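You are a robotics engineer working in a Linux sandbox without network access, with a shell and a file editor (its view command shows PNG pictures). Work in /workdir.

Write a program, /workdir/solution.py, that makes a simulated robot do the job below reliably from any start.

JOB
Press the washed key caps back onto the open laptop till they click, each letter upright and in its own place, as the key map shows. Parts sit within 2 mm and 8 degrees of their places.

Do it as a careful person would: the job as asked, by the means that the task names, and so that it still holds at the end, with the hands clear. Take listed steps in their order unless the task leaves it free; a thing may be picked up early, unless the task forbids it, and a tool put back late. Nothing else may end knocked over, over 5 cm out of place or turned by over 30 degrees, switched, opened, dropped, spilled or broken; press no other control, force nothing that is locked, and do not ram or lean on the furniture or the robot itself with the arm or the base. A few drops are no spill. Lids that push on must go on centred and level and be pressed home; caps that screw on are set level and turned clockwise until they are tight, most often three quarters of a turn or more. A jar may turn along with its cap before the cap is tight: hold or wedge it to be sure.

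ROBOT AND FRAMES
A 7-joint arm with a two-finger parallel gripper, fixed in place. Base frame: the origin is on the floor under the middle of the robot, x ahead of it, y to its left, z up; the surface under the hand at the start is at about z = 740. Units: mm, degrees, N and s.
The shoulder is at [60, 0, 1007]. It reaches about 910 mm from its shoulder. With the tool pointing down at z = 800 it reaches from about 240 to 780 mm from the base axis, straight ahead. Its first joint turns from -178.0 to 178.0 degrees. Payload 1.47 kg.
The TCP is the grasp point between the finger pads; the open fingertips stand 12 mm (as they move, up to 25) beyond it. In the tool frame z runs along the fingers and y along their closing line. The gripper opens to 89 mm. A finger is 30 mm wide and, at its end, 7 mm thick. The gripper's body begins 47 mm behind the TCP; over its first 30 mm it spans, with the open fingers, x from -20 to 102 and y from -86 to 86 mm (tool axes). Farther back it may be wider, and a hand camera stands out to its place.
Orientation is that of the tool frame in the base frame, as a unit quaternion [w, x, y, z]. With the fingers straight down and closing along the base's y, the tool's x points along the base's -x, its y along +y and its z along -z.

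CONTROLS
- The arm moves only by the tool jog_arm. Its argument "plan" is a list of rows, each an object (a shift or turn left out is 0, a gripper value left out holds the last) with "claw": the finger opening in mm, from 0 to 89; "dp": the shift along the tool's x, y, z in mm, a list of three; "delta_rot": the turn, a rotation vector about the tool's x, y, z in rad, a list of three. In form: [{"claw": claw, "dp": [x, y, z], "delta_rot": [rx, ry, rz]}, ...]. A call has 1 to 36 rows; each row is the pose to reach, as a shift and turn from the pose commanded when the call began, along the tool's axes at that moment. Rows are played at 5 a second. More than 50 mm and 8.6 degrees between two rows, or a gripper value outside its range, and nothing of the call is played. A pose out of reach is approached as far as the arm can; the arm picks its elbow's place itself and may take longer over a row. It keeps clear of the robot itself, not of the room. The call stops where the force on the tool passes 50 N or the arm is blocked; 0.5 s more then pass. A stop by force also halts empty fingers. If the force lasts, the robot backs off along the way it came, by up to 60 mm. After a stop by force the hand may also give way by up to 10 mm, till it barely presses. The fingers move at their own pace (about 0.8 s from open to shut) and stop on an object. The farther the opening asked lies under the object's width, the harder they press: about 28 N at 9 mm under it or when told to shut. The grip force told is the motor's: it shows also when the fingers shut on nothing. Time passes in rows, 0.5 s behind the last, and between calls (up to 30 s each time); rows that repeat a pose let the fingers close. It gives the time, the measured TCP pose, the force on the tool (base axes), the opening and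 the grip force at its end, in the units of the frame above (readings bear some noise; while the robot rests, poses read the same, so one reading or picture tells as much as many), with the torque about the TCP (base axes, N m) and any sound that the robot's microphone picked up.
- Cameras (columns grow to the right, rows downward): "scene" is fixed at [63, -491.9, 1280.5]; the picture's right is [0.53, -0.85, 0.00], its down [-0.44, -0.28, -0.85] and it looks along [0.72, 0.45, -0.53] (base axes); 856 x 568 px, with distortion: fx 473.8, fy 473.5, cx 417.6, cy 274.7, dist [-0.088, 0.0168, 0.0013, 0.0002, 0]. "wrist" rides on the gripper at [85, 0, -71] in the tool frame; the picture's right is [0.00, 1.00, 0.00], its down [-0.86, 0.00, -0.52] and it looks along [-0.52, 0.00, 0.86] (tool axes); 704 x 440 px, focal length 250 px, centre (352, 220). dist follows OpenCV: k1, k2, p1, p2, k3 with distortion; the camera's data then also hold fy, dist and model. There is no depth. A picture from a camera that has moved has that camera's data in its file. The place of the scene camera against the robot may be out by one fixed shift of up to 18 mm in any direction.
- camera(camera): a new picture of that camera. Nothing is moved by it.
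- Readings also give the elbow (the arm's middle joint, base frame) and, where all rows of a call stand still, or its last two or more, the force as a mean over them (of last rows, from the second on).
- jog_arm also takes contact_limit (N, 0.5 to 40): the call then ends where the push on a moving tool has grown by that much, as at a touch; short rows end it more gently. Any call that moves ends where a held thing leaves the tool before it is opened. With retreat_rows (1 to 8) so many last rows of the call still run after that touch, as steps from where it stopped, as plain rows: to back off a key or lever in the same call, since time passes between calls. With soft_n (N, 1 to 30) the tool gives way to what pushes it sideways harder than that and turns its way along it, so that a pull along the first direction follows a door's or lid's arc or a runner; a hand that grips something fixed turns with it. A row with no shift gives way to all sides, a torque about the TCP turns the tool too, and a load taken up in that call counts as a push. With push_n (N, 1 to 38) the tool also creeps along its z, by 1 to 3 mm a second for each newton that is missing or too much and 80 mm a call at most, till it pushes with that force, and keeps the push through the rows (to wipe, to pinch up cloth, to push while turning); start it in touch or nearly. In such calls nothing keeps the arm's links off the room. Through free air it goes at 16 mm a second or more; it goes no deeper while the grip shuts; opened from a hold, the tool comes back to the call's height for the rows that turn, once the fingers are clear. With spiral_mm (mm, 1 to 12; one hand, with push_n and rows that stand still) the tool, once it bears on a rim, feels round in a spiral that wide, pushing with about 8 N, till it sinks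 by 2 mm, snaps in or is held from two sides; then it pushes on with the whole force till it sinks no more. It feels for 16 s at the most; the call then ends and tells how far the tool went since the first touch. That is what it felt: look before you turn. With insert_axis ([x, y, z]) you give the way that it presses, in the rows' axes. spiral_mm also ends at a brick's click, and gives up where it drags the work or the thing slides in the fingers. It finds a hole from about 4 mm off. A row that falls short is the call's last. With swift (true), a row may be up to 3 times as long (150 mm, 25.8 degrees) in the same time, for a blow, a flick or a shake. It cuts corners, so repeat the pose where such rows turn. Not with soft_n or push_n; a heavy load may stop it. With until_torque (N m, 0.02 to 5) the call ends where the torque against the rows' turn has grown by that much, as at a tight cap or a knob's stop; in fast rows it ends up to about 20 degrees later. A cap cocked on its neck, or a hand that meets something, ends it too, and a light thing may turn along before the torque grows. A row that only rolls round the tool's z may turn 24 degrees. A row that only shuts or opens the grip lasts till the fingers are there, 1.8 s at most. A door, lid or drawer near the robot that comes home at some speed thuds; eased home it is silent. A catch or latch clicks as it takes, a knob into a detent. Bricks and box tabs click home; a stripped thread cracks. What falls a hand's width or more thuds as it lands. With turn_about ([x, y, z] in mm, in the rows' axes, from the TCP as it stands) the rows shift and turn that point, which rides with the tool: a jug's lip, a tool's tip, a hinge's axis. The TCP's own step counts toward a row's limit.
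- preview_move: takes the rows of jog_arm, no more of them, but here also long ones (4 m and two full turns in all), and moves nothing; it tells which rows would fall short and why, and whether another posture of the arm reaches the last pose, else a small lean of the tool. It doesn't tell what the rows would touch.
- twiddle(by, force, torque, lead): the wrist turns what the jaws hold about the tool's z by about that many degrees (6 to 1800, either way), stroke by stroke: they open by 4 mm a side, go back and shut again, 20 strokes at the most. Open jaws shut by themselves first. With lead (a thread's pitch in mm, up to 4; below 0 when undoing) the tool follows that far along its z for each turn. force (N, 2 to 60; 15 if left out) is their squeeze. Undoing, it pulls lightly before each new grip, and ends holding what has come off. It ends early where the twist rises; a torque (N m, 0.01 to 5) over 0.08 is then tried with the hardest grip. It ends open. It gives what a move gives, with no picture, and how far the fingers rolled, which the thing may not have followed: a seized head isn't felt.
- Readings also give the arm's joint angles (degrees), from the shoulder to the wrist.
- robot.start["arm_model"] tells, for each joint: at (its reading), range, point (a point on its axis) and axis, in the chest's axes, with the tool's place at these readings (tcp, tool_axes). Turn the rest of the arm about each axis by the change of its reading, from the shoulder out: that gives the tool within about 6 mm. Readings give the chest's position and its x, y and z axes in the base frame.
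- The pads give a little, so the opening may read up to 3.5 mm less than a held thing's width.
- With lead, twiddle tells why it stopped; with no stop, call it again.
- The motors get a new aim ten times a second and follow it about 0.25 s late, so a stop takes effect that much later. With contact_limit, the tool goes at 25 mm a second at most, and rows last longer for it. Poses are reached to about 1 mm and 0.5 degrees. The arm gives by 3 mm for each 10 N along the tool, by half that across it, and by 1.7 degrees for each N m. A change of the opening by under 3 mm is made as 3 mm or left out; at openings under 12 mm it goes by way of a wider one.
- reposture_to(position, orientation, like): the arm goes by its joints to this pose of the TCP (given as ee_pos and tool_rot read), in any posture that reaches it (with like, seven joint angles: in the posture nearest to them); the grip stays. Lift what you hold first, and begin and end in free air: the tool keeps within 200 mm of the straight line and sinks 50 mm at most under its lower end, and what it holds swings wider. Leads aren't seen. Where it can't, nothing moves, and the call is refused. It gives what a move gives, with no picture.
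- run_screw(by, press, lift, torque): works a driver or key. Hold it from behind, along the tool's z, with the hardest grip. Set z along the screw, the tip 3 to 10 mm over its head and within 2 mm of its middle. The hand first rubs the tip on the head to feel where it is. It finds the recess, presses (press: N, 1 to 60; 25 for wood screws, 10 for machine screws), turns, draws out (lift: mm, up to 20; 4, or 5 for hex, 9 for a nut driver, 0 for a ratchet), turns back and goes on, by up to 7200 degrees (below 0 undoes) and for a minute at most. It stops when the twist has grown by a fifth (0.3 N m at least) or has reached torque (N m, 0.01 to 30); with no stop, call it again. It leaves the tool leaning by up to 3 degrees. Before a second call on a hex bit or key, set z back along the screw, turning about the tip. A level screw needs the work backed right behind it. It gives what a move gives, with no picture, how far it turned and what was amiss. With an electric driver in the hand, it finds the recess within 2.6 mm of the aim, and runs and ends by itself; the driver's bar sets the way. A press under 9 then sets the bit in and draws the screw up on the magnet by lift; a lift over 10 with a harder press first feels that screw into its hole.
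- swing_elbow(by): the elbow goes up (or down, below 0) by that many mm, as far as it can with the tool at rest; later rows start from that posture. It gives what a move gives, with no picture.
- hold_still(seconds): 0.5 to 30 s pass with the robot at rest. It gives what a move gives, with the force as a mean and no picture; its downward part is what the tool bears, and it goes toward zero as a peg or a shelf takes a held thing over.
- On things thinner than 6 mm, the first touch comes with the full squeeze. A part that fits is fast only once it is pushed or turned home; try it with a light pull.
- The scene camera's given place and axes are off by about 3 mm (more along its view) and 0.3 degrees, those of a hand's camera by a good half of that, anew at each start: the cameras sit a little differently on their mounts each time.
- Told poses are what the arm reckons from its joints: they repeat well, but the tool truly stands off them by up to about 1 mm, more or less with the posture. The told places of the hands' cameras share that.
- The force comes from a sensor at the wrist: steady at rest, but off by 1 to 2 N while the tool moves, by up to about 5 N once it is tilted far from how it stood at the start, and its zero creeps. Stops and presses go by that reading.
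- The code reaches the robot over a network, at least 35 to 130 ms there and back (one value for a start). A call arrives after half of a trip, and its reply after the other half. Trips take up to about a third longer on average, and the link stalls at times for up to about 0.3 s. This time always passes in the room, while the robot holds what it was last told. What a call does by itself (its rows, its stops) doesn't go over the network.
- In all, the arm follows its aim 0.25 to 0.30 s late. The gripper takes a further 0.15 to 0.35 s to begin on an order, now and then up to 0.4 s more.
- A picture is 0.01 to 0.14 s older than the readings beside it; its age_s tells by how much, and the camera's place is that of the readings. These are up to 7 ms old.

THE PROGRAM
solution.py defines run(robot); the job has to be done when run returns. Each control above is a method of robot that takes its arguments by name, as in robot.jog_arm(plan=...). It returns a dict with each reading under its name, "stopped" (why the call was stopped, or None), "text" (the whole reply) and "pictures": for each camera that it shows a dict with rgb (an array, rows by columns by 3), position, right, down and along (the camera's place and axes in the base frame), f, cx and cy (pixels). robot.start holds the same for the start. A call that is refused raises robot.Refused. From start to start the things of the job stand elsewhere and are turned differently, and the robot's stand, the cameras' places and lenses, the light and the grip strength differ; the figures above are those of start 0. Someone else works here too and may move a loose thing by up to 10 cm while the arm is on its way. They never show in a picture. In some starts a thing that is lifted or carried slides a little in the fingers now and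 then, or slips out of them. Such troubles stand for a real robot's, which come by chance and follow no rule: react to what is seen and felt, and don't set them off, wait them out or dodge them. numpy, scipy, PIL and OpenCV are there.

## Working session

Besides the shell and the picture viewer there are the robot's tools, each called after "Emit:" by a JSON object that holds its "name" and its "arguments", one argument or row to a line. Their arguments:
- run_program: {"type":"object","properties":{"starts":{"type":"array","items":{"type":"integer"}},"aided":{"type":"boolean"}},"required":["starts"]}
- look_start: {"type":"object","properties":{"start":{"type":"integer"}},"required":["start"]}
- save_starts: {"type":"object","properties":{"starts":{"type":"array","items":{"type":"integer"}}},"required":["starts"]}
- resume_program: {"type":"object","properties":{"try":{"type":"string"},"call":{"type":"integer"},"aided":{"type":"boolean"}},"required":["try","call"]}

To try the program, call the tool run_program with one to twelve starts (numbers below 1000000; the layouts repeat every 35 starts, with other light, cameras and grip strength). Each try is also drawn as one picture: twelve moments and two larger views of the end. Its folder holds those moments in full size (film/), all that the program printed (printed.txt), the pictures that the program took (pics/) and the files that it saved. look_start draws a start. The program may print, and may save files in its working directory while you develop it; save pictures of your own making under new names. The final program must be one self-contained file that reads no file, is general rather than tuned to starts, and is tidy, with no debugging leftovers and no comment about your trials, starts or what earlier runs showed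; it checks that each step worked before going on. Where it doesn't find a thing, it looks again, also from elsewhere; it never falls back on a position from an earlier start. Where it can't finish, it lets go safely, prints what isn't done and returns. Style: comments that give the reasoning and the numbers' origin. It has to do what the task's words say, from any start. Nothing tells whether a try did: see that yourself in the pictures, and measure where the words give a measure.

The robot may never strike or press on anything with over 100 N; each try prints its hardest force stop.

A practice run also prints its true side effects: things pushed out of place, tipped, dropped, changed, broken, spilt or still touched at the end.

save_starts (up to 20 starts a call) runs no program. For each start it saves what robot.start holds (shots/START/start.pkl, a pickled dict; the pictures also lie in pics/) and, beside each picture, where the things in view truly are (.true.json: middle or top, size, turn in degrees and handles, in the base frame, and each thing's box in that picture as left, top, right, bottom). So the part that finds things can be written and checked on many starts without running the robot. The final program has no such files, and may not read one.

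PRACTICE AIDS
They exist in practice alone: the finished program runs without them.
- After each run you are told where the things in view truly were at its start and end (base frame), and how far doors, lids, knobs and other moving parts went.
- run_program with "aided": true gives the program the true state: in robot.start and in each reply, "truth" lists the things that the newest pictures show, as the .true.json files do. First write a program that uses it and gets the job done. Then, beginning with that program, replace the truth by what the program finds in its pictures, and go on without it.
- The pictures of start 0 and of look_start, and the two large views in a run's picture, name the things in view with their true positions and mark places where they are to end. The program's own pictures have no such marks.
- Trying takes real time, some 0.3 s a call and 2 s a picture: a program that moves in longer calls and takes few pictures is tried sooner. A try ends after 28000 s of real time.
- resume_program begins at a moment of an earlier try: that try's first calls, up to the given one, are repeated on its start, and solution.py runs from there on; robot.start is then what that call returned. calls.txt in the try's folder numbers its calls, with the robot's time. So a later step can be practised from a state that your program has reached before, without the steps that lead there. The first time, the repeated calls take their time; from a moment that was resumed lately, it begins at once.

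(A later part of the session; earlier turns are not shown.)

View /workdir/out/ms0.jpg

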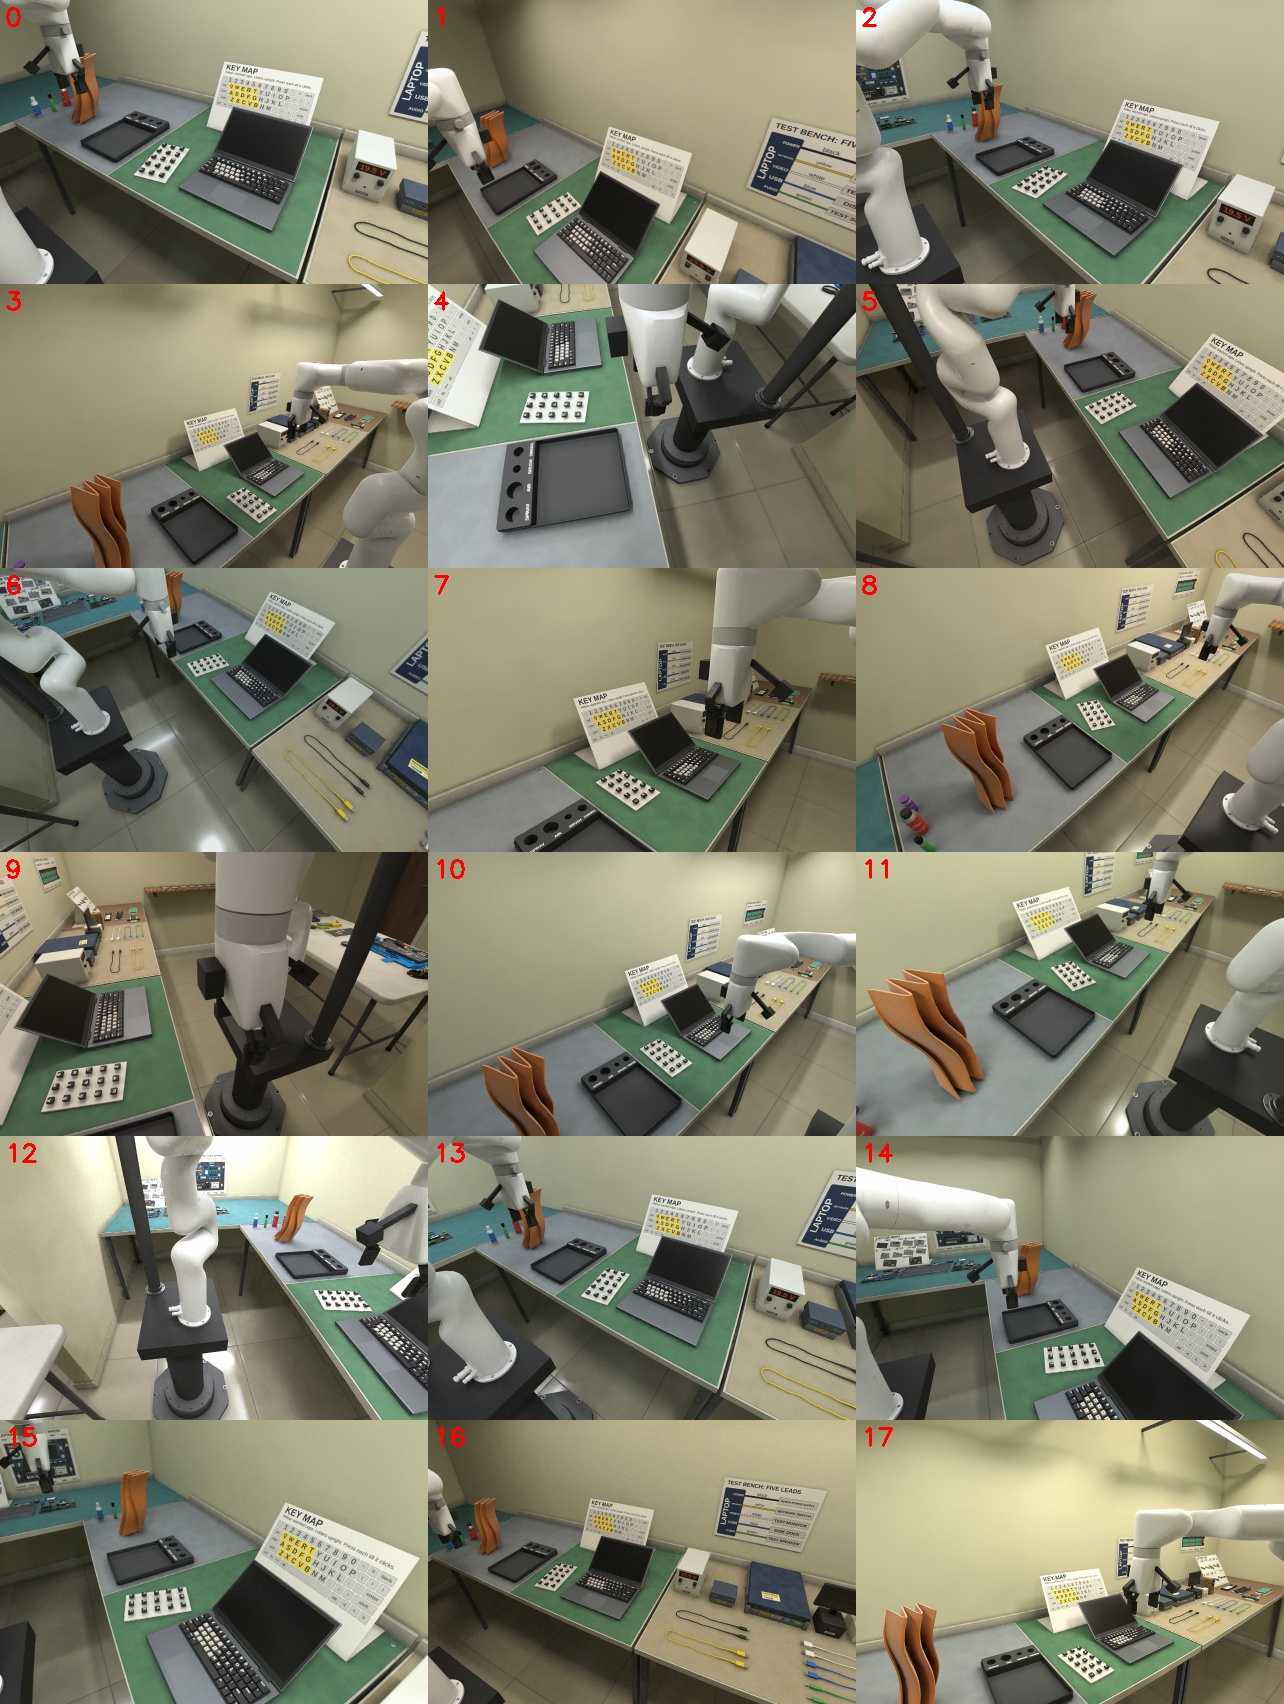

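View /workdir/out/mw0.jpg

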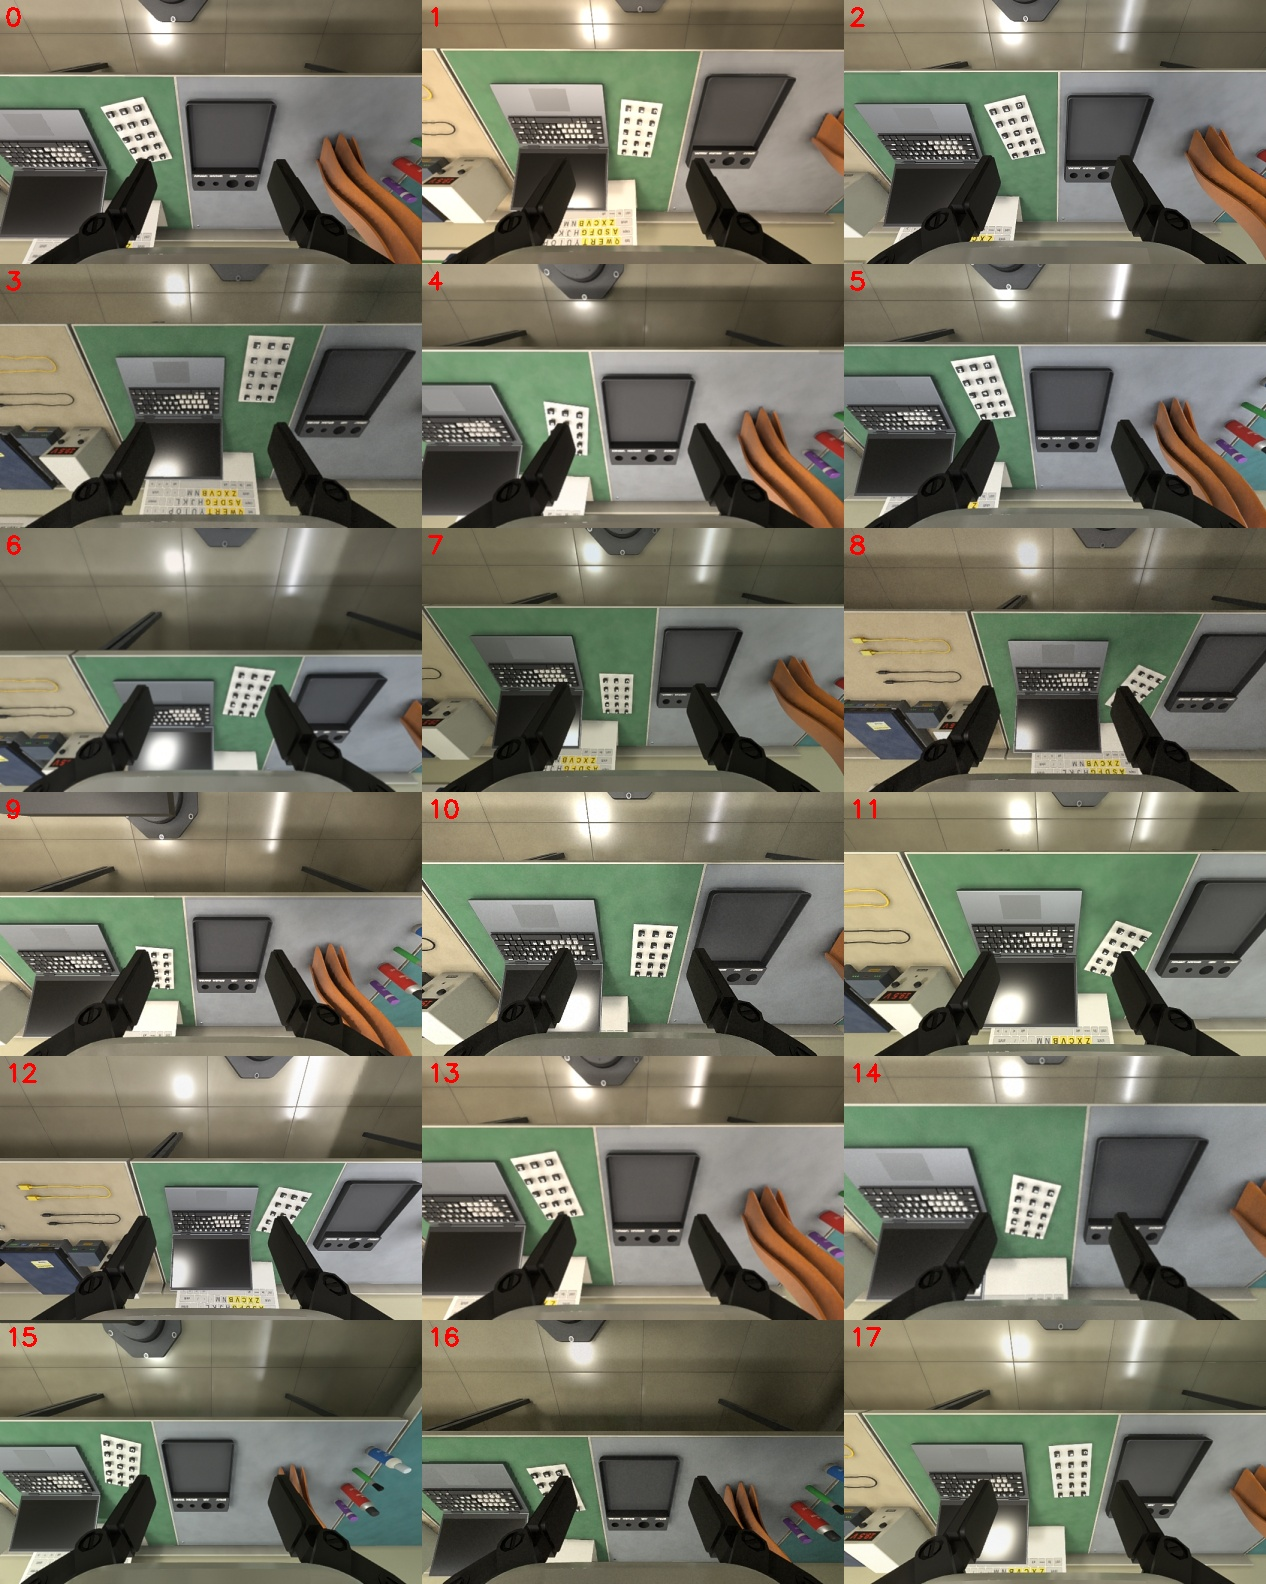

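View /workdir/out/ms1.jpg

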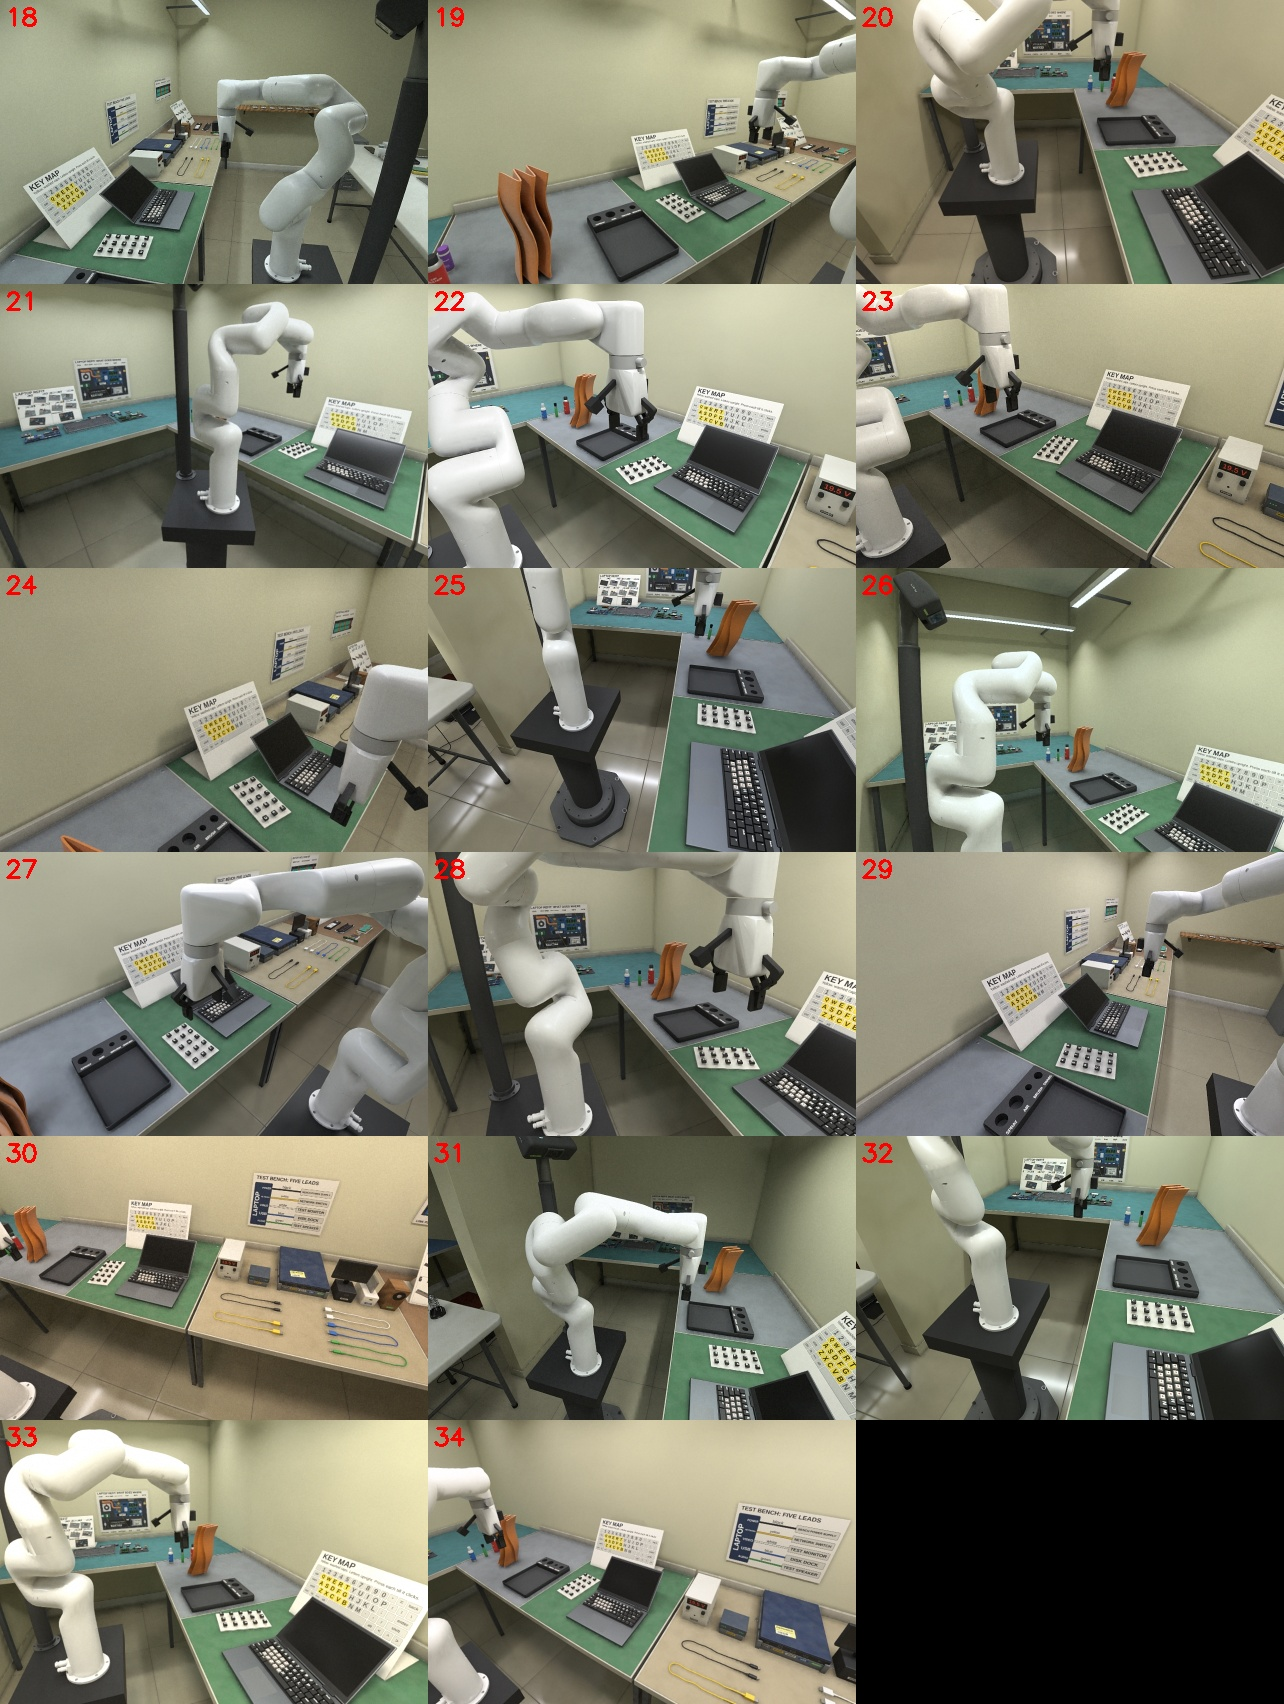

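View /workdir/out/mw1.jpg

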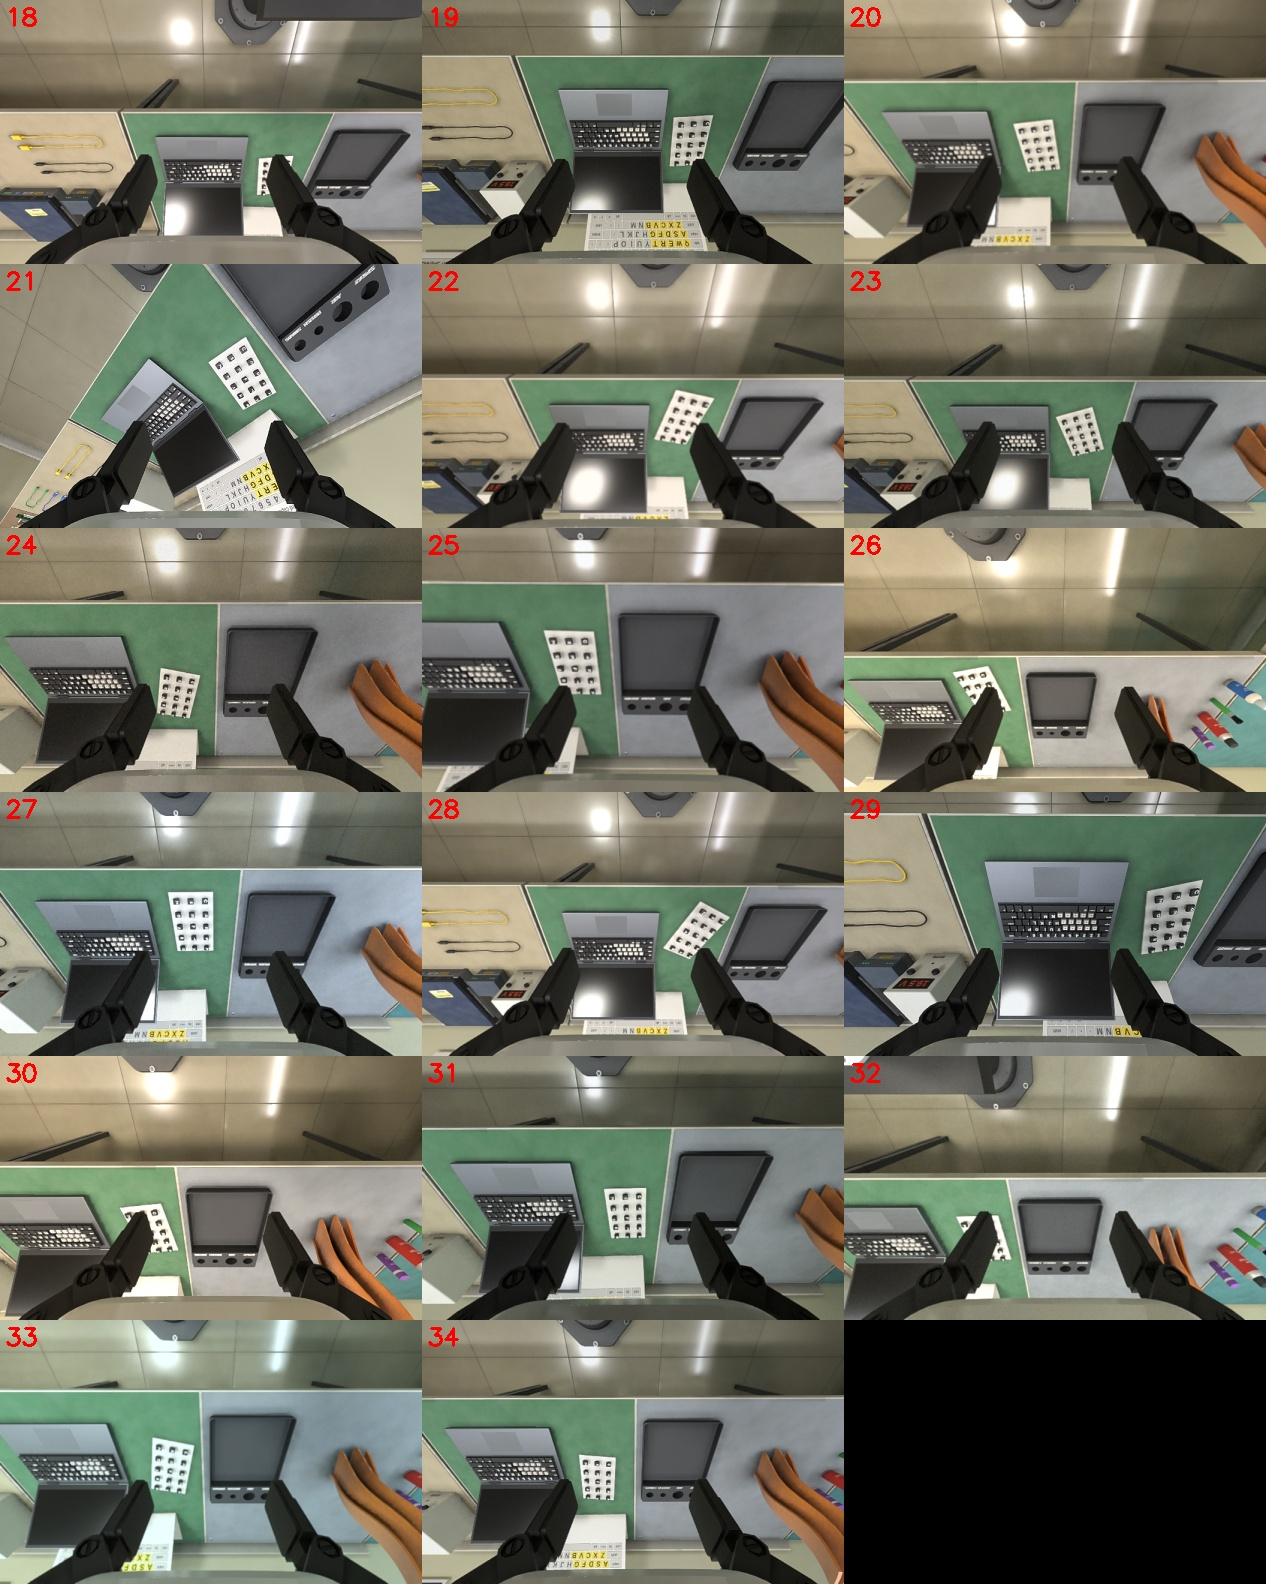

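```bash
cd /workdir; cat > dev/lib.py <<'E'
import numpy as np, pickle, math
from scipy.spatial.transform import Rotation as Rot
def q2R(q): return Rot.from_quat([q[1],q[2],q[3],q[0]]).as_matrix()
DOWN=np.diag([-1.,1,-1])
def tool(yaw,pitch=0,roll=0):
    # pitch>0: fingers point forward (away from camera side)
    return Rot.from_euler('z',yaw,degrees=True).as_matrix()@Rot.from_euler('y',-pitch,degrees=True).as_matrix()@Rot.from_euler('x',roll,degrees=True).as_matrix()@DOWN
class Arm:
    def __init__(s,robot):
        s.r=robot; s.last=robot.start; s.p=np.array(robot.start['ee_pos'],float); s.R=q2R(robot.start['tool_rot']); s.log=[]
    def rows(s,p,R,step=40,ang=8):
        dp=s.R.T@(np.array(p,float)-s.p); rv=Rot.from_matrix(s.R.T@R).as_rotvec()
        n=max(1,math.ceil(np.linalg.norm(dp)/step),math.ceil(np.degrees(np.linalg.norm(rv))/ang))
        return [dict(dp=(dp*i/n).tolist(),delta_rot=(rv*i/n).tolist()) for i in range(1,n+1)]
    def go(s,p,R=None,claw=None,step=40,hold=1,**k):
        R=s.R if R is None else R
        rows=s.rows(p,R,step); rows+= [dict(rows[-1]) for _ in range(hold)]
        if claw is not None:
            for r in rows: r['claw']=claw
        o=s.r.jog_arm(plan=rows,**k); s.last=o
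        s.p=np.array(p,float); s.R=R
        print('go',np.round(p,1),'->',o['text'].replace('\n',' | '))
        if o['stopped']:
            s.p=np.array(o['ee_pos'],float); s.R=q2R(o['tool_rot'])
        return o
    def pic(s,name,cam='wrist'):
        o=s.r.camera(camera=cam)
        pickle.dump(dict(o,arm=s.last),open(name+'.pkl','wb'))
        return o
E
cat > solution.py <<'E'
import sys; sys.path.insert(0,'/workdir/dev')
from lib import *
def run(robot):
    for t in robot.start.get('truth',[]): print(t)
    a=Arm(robot)
    a.go([553,10,900],tool(13),claw=89); o=a.pic('a0'); print(o.keys()); print(o['text']); print(a.last.keys(), a.last['pictures'].keys())
    a.go([553,10,820],tool(13,-25)); a.pic('a1')
    a.go([553,10,800],tool(13),claw=30); a.pic('a2'); a.pic('a2s','scene')
    a.go([553,10,800],tool(13),claw=0,hold=5); a.pic('a3')
    a.go([500,-170,900],tool(0),claw=89); a.pic('a4')
    a.go([560,-170,810],tool(0),claw=89); a.pic('a5')
    a.go([560,-170,900],tool(0),claw=89)
E
```

```text
(no output)
```

Emit:
{"name": "run_program", "arguments": {
  "starts": [0],
  "aided": true
}}

```text
start 0: the program ran to its end; ended at 14 s after 14 calls; force stops 0; side effects: none; picture: runs/004_start0/film.png
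truly, at the start (base frame, mm): key cap middle [506.0, 37.0, 757.0], turned -77.0 degrees; key cap middle [475.0, -9.0, 757.0], turned -77.0 degrees; key cap middle [514.0, 0.0, 757.0], turned -77.0 degrees; key cap middle [601.0, -18.0, 757.0], turned 13.0 degrees; key cap middle [592.0, 19.0, 757.0], turned -77.0 degrees; key cap middle [622.0, 65.0, 757.0], turned -77.0 degrees; key cap middle [583.0, 56.0, 757.0], turned -77.0 degrees; key cap middle [523.0, -37.0, 757.0], turned -77.0 degrees; key cap middle [553.0, 10.0, 757.0], turned 13.0 degrees; key cap middle [544.0, 47.0, 757.0], turned -77.0 degrees; key cap middle [484.0, -46.0, 757.0], turned -77.0 degrees; key cap middle [631.0, 28.0, 757.0], turned -167.0 degrees; key cap middle [467.0, 28.0, 757.0], turned 13.0 degrees; key cap middle [562.0, -27.0, 757.0], turned -167.0 degrees; key cap middle [640.0, -9.0, 757.0], turned -77.0 degrees; kit tray middle [605.0, 260.0, 757.0], turned -90.0 degrees
truly, at the end (base frame, mm): key cap middle [506.0, 37.0, 757.0], turned -77.0 degrees; key cap middle [475.0, -9.0, 757.0], turned -77.0 degrees; key cap middle [514.0, 0.0, 757.0], turned -77.0 degrees; key cap middle [601.0, -18.0, 757.0], turned 13.0 degrees; key cap middle [592.0, 19.0, 757.0], turned -77.0 degrees; key cap middle [622.0, 65.0, 757.0], turned -77.0 degrees; key cap middle [583.0, 56.0, 757.0], turned -77.0 degrees; key cap middle [523.0, -37.0, 757.0], turned -77.0 degrees; key cap middle [553.0, 10.0, 757.0], turned 13.0 degrees; key cap middle [544.0, 47.0, 757.0], turned -77.0 degrees; key cap middle [484.0, -46.0, 757.0], turned -77.0 degrees; key cap middle [631.0, 28.0, 757.0], turned -167.0 degrees; key cap middle [467.0, 28.0, 757.0], turned 13.0 degrees; key cap middle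 [562.0, -27.0, 757.0], turned -167.0 degrees; key cap middle [640.0, -9.0, 757.0], turned -77.0 degrees; open laptop middle [651.0, -275.0, 814.0], turned -90.0 degrees
the tool's z of: [360.0, -20.0] | chest position: [0.0, -0.1, 1007.0] | chest axes: [[1.0, 0.0, 0.0], [0.0, 1.0, 0.0], [0.0, 0.0, 1.0]]
go [553  10 800] -> clock: 6.1 | ee_pos: [552.9, 10.3, 800.3] | tool_rot: [0.001, -0.112, 0.994, 0.001] | wrist_force: [0.4, 0.0, -0.2] | moment: [0.02, 0.07, 0.0] | width: 30.0 | gripper_force: 0.1 | joint angles: [122.8, -37.5, -117.6, 120.1, -44.7, 50.0, -161.1] | elbow: [206.2, -140.9, 1225.0] | joints allow a turn about the tool's z of: [330.0, -20.0] | chest position: [0.0, -0.1, 1007.0] | chest axes: [[1.0, 0.0, 0.0], [0.0, 1.0, 0.0], [0.0, 0.0, 1.0]]
go [553  10 800] -> clock: 8.7 | ee_pos: [552.9, 10.2, 800.2] | tool_rot: [0.001, -0.112, 0.994, 0.001] | wrist_force: [0.0, 0.2, 0.0] | mean force: [0.11, 0.03, -0.02] | moment: [-0.01, 0.01, 0.0] | width: 0.0 | gripper_force: 22.5 | joint angles: [122.8, -37.5, -117.6, 120.1, -44.7, 50.0, -161.1] | elbow: [206.0, -141.0, 1224.1] | joints allow a turn about the tool's z of: [330.0, -20.0] | chest position: [0.0, -0.1, 1007.0] | chest axes: [[1.0, 0.0, 0.0], [0.0, 1.0, 0.0], [0.0, 0.0, 1.0]]
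go [ 500 -170  900] -> clock: 10.7 | ee_pos: [499.4, -169.8, 899.4] | tool_rot: [0.001, 0.0, 1.0, -0.001] | wrist_force: [0.4, 0.6, 0.0] | moment: [-0.07, 0.07, -0.01] | width: 88.8 | gripper_force: 0.0 | joint angles: [81.5, -40.1, -91.3, 120.0, -44.6, 66.7, -168.9] | elbow: [83.8, -194.9, 1230.1] | joints allow a turn about the tool's z of: [360.0, -10.0] | chest position: [0.0, -0.1, 1007.0] | chest axes: [[1.0, -0.0001, 0.0], [0.0001, 1.0, 0.0], [0.0, 0.0, 1.0]]
go [ 560 -170  810] -> clock: 12.2 | ee_pos: [559.3, -169.8, 809.5] | tool_rot: [0.0, 0.0, 1.0, -0.001] | wrist_force: [0.0, 0.4, 0.3] | moment: [-0.06, -0.01, 0.01] | width: 88.8 | gripper_force: 0.0 | joint angles: [102.8, -49.5, -111.2, 110.6, -54.4, 61.0, -163.9] | elbow: [160.0, -218.0, 1182.9] | joints allow a turn about the tool's z of: [360.0, -10.0] | chest position: [0.0, -0.1, 1007.0] | chest axes: [[1.0, 0.0, 0.0], [0.0, 1.0, 0.0], [0.0, 0.0, 1.0]]
go [ 560 -170  900] -> clock: 13.7 | ee_pos: [559.7, -169.7, 900.3] | tool_rot: [0.001, 0.0, 1.0, -0.002] | wrist_force: [-0.1, -0.1, -0.3] | moment: [0.02, -0.02, 0.01] | width: 88.8 | gripper_force: 0.1 | joint angles: [98.2, -43.0, -101.8, 106.8, -45.5, 69.7, -168.4] | elbow: [141.1, -198.2, 1214.0] | joints allow a turn about the tool's z of: [360.0, -10.0] | chest position: [0.0, -0.1, 1007.0] | chest axes: [[1.0, 0.0, 0.0], [0.0, 1.0, 0.0], [0.0, 0.0, 1.0]]
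```

```bash
cd /workdir; ls -R runs/004_start0 | head -70; cat runs/004_start0/calls.txt | cut -c1-200; cat runs/004_start0/printed.txt | cut -c1-700 | sed -n 14,45p
```

```text
runs/004_start0:
a0.pkl
a1.pkl
a2.pkl
a2s.pkl
a3.pkl
a4.pkl
a5.pkl
calls.txt
film
film.png
pics
printed.txt
solution.py

runs/004_start0/film:
00_0s.png
01_0s.png
02_6s.png
03_6s.png
04_6s.png
05_6s.png
06_6s.png
07_12s.png
08_12s.png
09_12s.png
10_14s.png
11_14s.png

runs/004_start0/pics:
000_scene.json
000_scene.png
000_wrist.json
000_wrist.png
002_wrist.json
002_wrist.png
004_wrist.json
004_wrist.png
007_wrist.json
007_wrist.png
008_scene.json
008_scene.png
010_wrist.json
010_wrist.png
012_wrist.json
012_wrist.png
015_wrist.json
015_wrist.png
1 2.8 s jog_arm
2 2.8 s camera
3 4.5 s jog_arm
4 4.5 s camera
5 6.1 s jog_arm
6 6.2 s camera
7 6.2 s camera
8 8.7 s jog_arm
9 8.7 s camera
10 10.7 s jog_arm
11 10.8 s camera
12 12.2 s jog_arm
13 12.2 s camera
14 13.7 s jog_arm
{'name': 'key cap', 'centre': [562.0, -27.0, 757.0], 'size': [16.0, 16.0, 6.0], 'yaw': -167.0, 'tilt': 0, 'foot_top_z': [754.0, 760.0]}
{'name': 'key cap', 'centre': [640.0, -9.0, 757.0], 'size': [16.0, 16.0, 6.0], 'yaw': -77.0, 'tilt': 0, 'foot_top_z': [754.0, 760.0]}
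{'name': 'kit tray', 'centre': [605.0, 260.0, 757.0], 'size': [222.0, 310.0, 34.0], 'yaw': -90.0, 'tilt': 0, 'foot_top_z': [740.0, 774.0]}
go [553  10 900] -> clock: 2.8 | ee_pos: [553.1, 9.8, 899.7] | tool_rot: [0.0, -0.112, 0.994, 0.001] | wrist_force: [0.1, 0.4, 0.1] | moment: [-0.06, 0.01, 0.0] | width: 88.8 | gripper_force: 0.0 | joint angles: [114.1, -26.1, -106.1, 116.6, -29.4, 59.2, -170.6] | elbow: [164.1, -109.0, 1263.9] | joints allow a turn about the tool's z of: [360.0, -20.0] | chest position: [0.1, -0.2, 1007.0] | chest axes: [[1.0, 0.0, -0.0001], [0.0, 1.0, 0.0001], [0.0001, -0.0001, 1.0]]
dict_keys(['stopped', 'text', 'taken', 'truth', 'pictures'])
taken
dict_keys(['stopped', 'text', 'clock', 'ee_pos', 'tool_rot', 'wrist_force', 'moment', 'width', 'gripper_force', 'joint angles', 'elbow', "joints allow a turn about the tool's z of", 'chest position', 'chest axes', 'truth', 'pictures']) dict_keys([])
go [553  10 820] -> clock: 4.5 | ee_pos: [552.7, 10.1, 819.6] | tool_rot: [-0.214, -0.112, 0.97, -0.025] | wrist_force: [0.1, 0.3, 0.2] | moment: [-0.02, 0.01, 0.01] | width: 88.8 | gripper_force: 0.1 | joint angles: [142.9, -48.4, -125.6, 91.4, -36.6, 87.3, -166.4] | elbow: [276.9, -109.9, 1178.9] | joints allow a turn about the tool's z of: [360.0, -20.0] | chest position: [0.0, -0.1, 1007.0] | chest axes: [[1.0, 0.0, 0.0], [0.0, 1.0, 0.0], [0.0, 0.0, 1.0]]
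go [553  10 800] -> clock: 6.1 | ee_pos: [552.9, 10.3, 800.3] | tool_rot: [0.001, -0.112, 0.994, 0.001] | wrist_force: [0.4, 0.0, -0.2] | moment: [0.02, 0.07, 0.0] | width: 30.0 | gripper_force: 0.1 | joint angles: [122.8, -37.5, -117.6, 120.1, -44.7, 50.0, -161.1] | elbow: [206.2, -140.9, 1225.0] | joints allow a turn about the tool's z of: [330.0, -20.0] | chest position: [0.0, -0.1, 1007.0] | chest axes: [[1.0, 0.0, 0.0], [0.0, 1.0, 0.0], [0.0, 0.0, 1.0]]
go [553  10 800] -> clock: 8.7 | ee_pos: [552.9, 10.2, 800.2] | tool_rot: [0.001, -0.112, 0.994, 0.001] | wrist_force: [0.0, 0.2, 0.0] | mean force: [0.11, 0.03, -0.02] | moment: [-0.01, 0.01, 0.0] | width: 0.0 | gripper_force: 22.5 | joint angles: [122.8, -37.5, -117.6, 120.1, -44.7, 50.0, -161.1] | elbow: [206.0, -141.0, 1224.1] | joints allow a turn about the tool's z of: [330.0, -20.0] | chest position: [0.0, -0.1, 1007.0] | chest axes: [[1.0, 0.0, 0.0], [0.0, 1.0, 0.0], [0.0, 0.0, 1.0]]
go [ 500 -170  900] -> clock: 10.7 | ee_pos: [499.4, -169.8, 899.4] | tool_rot: [0.001, 0.0, 1.0, -0.001] | wrist_force: [0.4, 0.6, 0.0] | moment: [-0.07, 0.07, -0.01] | width: 88.8 | gripper_force: 0.0 | joint angles: [81.5, -40.1, -91.3, 120.0, -44.6, 66.7, -168.9] | elbow: [83.8, -194.9, 1230.1] | joints allow a turn about the tool's z of: [360.0, -10.0] | chest position: [0.0, -0.1, 1007.0] | chest axes: [[1.0, -0.0001, 0.0], [0.0001, 1.0, 0.0], [0.0, 0.0, 1.0]]
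go [ 560 -170  810] -> clock: 12.2 | ee_pos: [559.3, -169.8, 809.5] | tool_rot: [0.0, 0.0, 1.0, -0.001] | wrist_force: [0.0, 0.4, 0.3] | moment: [-0.06, -0.01, 0.01] | width: 88.8 | gripper_force: 0.0 | joint angles: [102.8, -49.5, -111.2, 110.6, -54.4, 61.0, -163.9] | elbow: [160.0, -218.0, 1182.9] | joints allow a turn about the tool's z of: [360.0, -10.0] | chest position: [0.0, -0.1, 1007.0] | chest axes: [[1.0, 0.0, 0.0], [0.0, 1.0, 0.0], [0.0, 0.0, 1.0]]
go [ 560 -170  900] -> clock: 13.7 | ee_pos: [559.7, -169.7, 900.3] | tool_rot: [0.001, 0.0, 1.0, -0.002] | wrist_force: [-0.1, -0.1, -0.3] | moment: [0.02, -0.02, 0.01] | width: 88.8 | gripper_force: 0.1 | joint angles: [98.2, -43.0, -101.8, 106.8, -45.5, 69.7, -168.4] | elbow: [141.1, -198.2, 1214.0] | joints allow a turn about the tool's z of: [360.0, -10.0] | chest position: [0.0, -0.1, 1007.0] | chest axes: [[1.0, 0.0, 0.0], [0.0, 1.0, 0.0], [0.0, 0.0, 1.0]]
```

View /workdir/runs/004_start0/film.png

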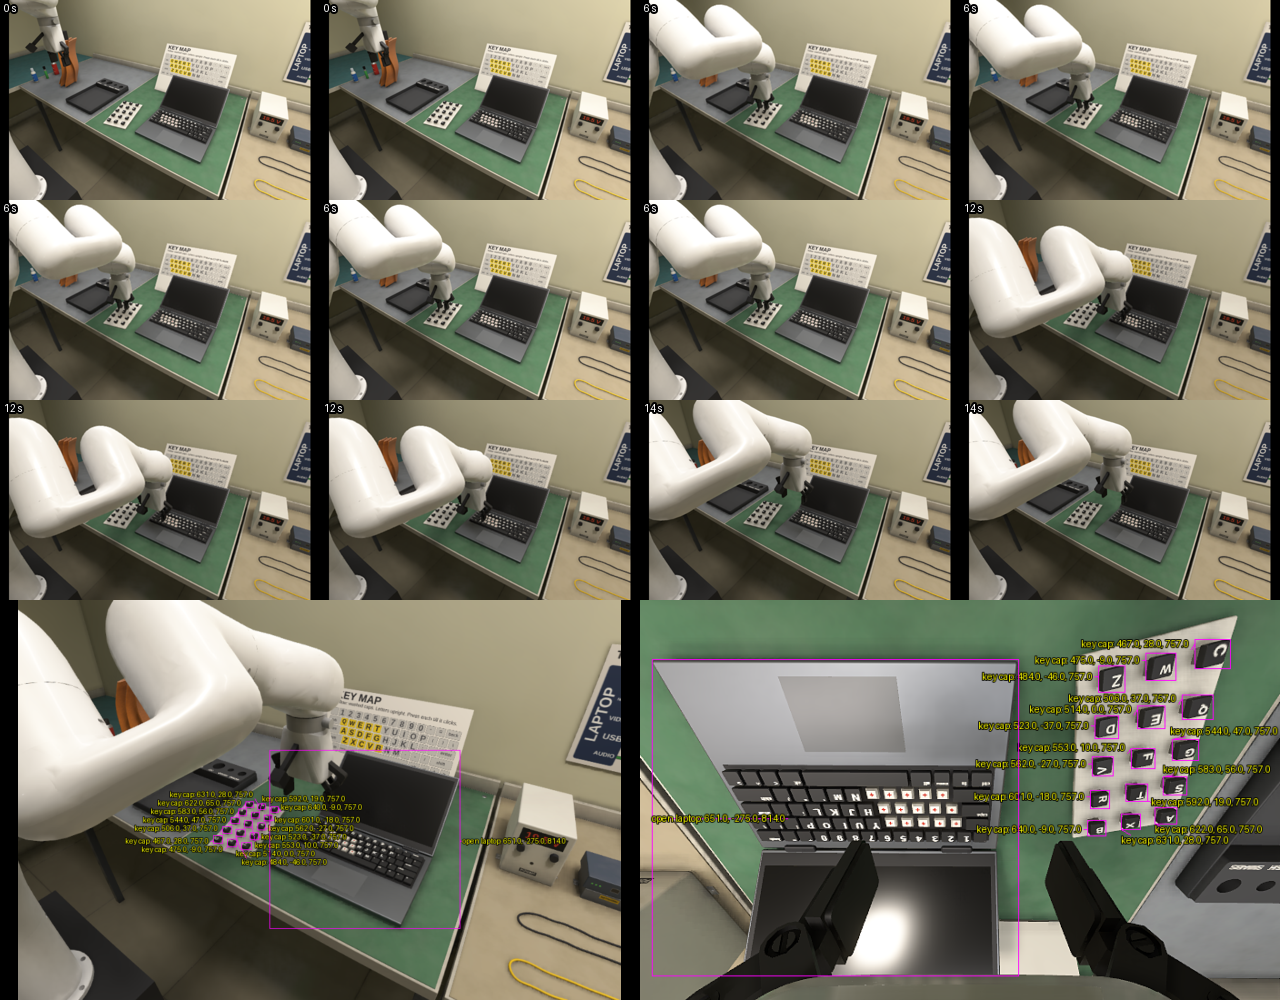

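```bash
cd /workdir; python3 -c "
import cv2,numpy as np
r='runs/004_start0/pics/'
L=[cv2.imread(r+n+'_wrist.png') for n in ['002','004','007','010','012','015']]
cv2.imwrite('out/a.png',np.vstack([np.hstack(L[i:i+2]) for i in (0,2,4)]))
cv2.imwrite('out/b.png',cv2.resize(L[5][100:330,180:530],None,fx=4,fy=4,interpolation=cv2.INTER_CUBIC))
cv2.imwrite('out/c.png',cv2.resize(L[2][100:330,180:530],None,fx=4,fy=4,interpolation=cv2.INTER_CUBIC))
"
```

```text
(no output)
```

View /workdir/out/a.png

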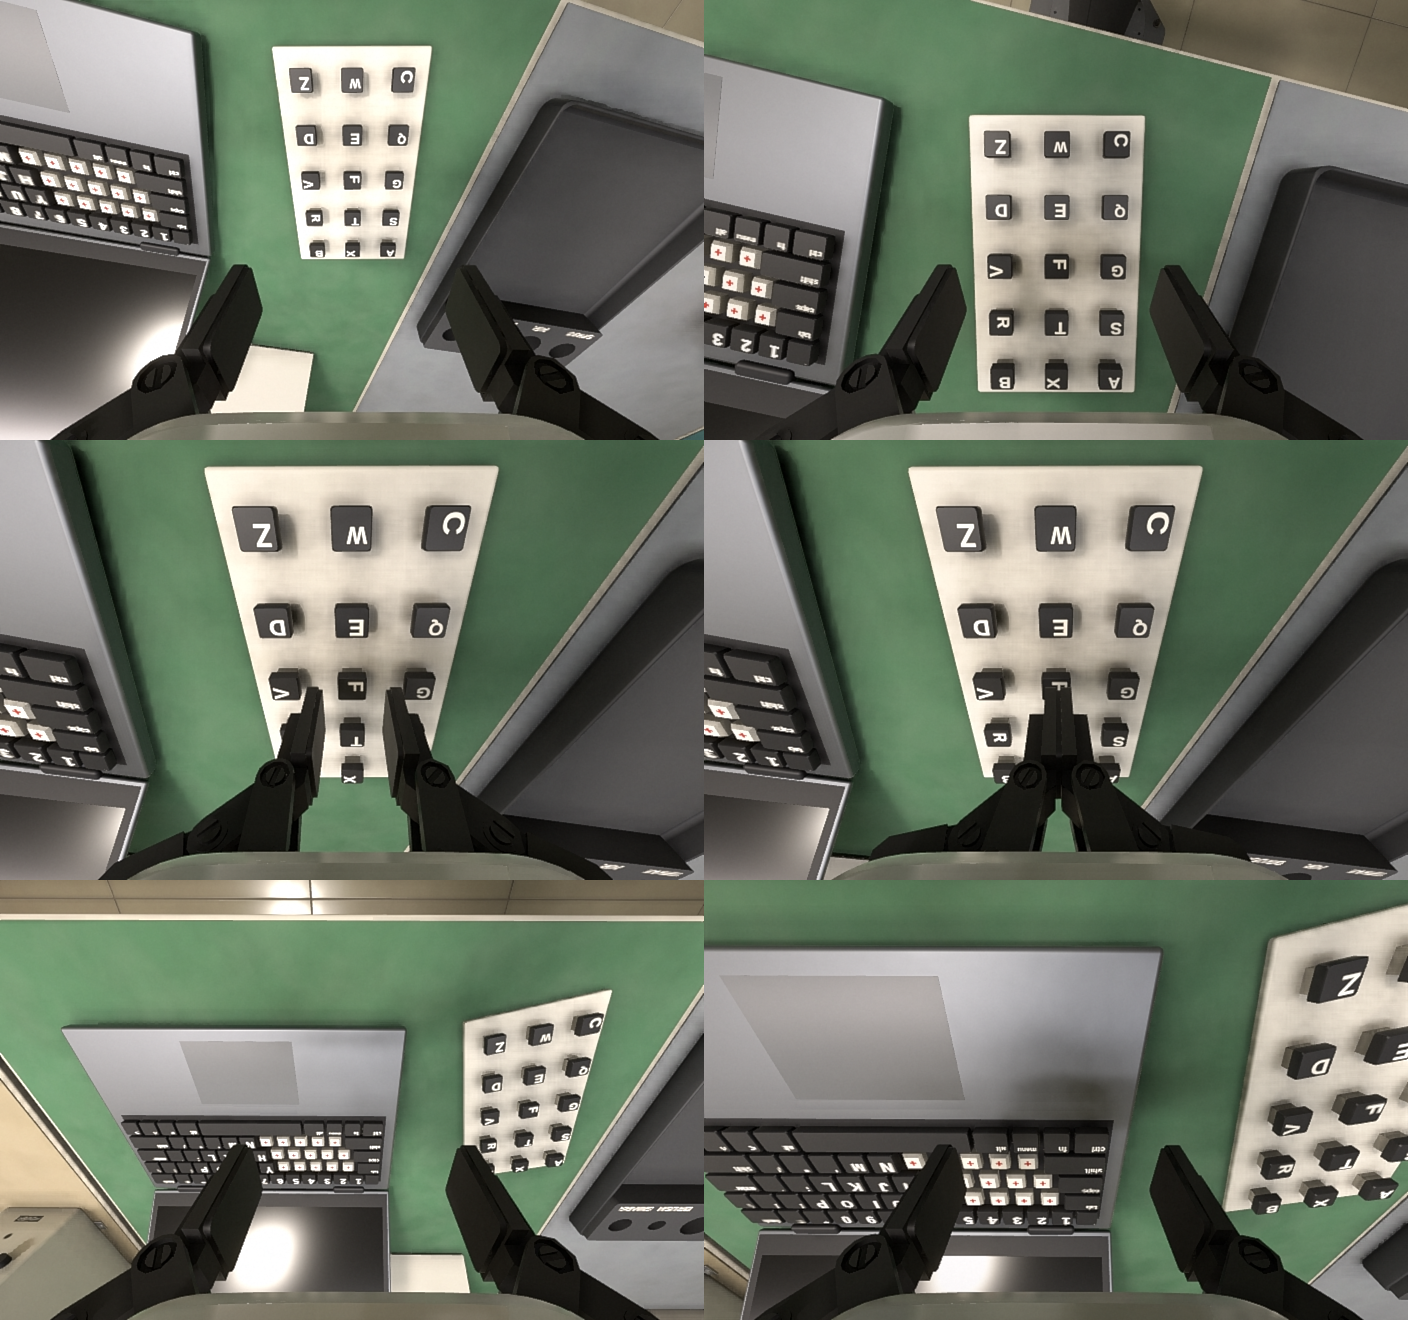

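View /workdir/out/b.png

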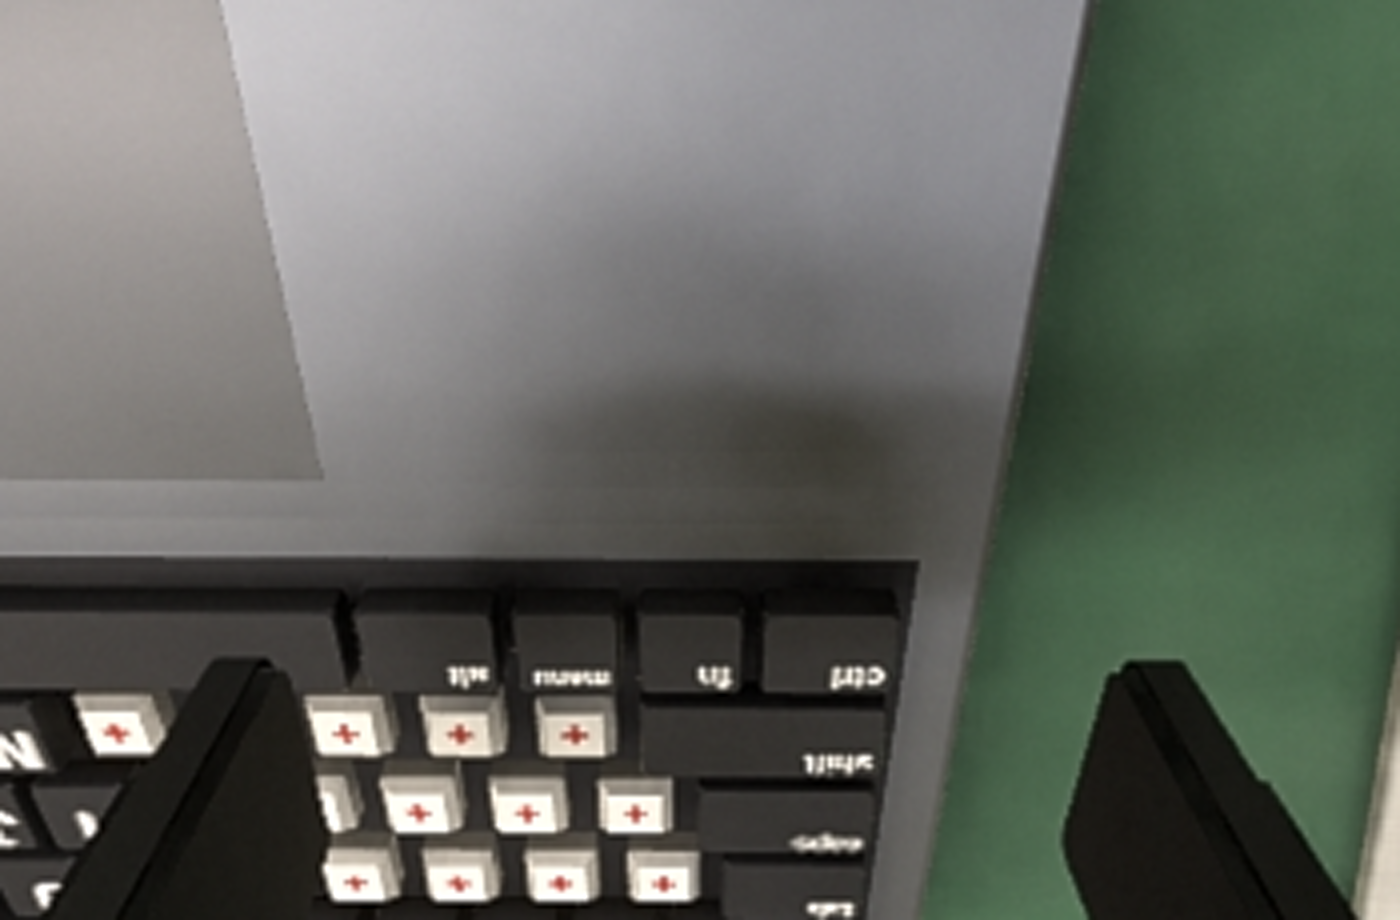

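```bash
cd /workdir; cat > solution.py <<'E'
import sys; sys.path.insert(0,'/workdir/dev')
from lib import *
def run(robot):
    a=Arm(robot)
    a.go([480,-100,950],tool(0),claw=89)
    a.go([660,-215,830],tool(0,-20),claw=89); a.pic('k0')
    a.go([660,-215,800],tool(0,-10),claw=89); a.pic('k1')
    a.go([620,-215,800],tool(0,0),claw=89); a.pic('k2')
    a.go([620,-215,800],tool(-45,0),claw=89); a.pic('k3')
    a.go([620,-215,800],tool(-90,0),claw=89); a.pic('k4')
    a.go([620,-260,800],tool(-90,0),claw=89); a.pic('k5')
    a.go([620,-190,795],tool(-90,30),claw=89); a.pic('k6')
    a.go([600,-190,880],tool(0,0),claw=89)
    for w in (0,16,26):
        a.go([440,-120,790],tool(0),claw=w,hold=5); a.pic('w%d'%w)
        a.go([440,-120,772],tool(0),claw=w)
        for k in range(1):
            o=a.go([440,-120,750],tool(0),step=1,contact_limit=3)
            print(robot.hold_still(seconds=0.5)['text'])
        a.go([440,-120,790],tool(0))
    a.go([553,10,860],tool(13),claw=89)
    a.go([553,60,800],tool(-77,30),claw=89); a.pic('b0')
    a.go([553,10,860],tool(13),claw=89)
E
```

```text
(no output)
```

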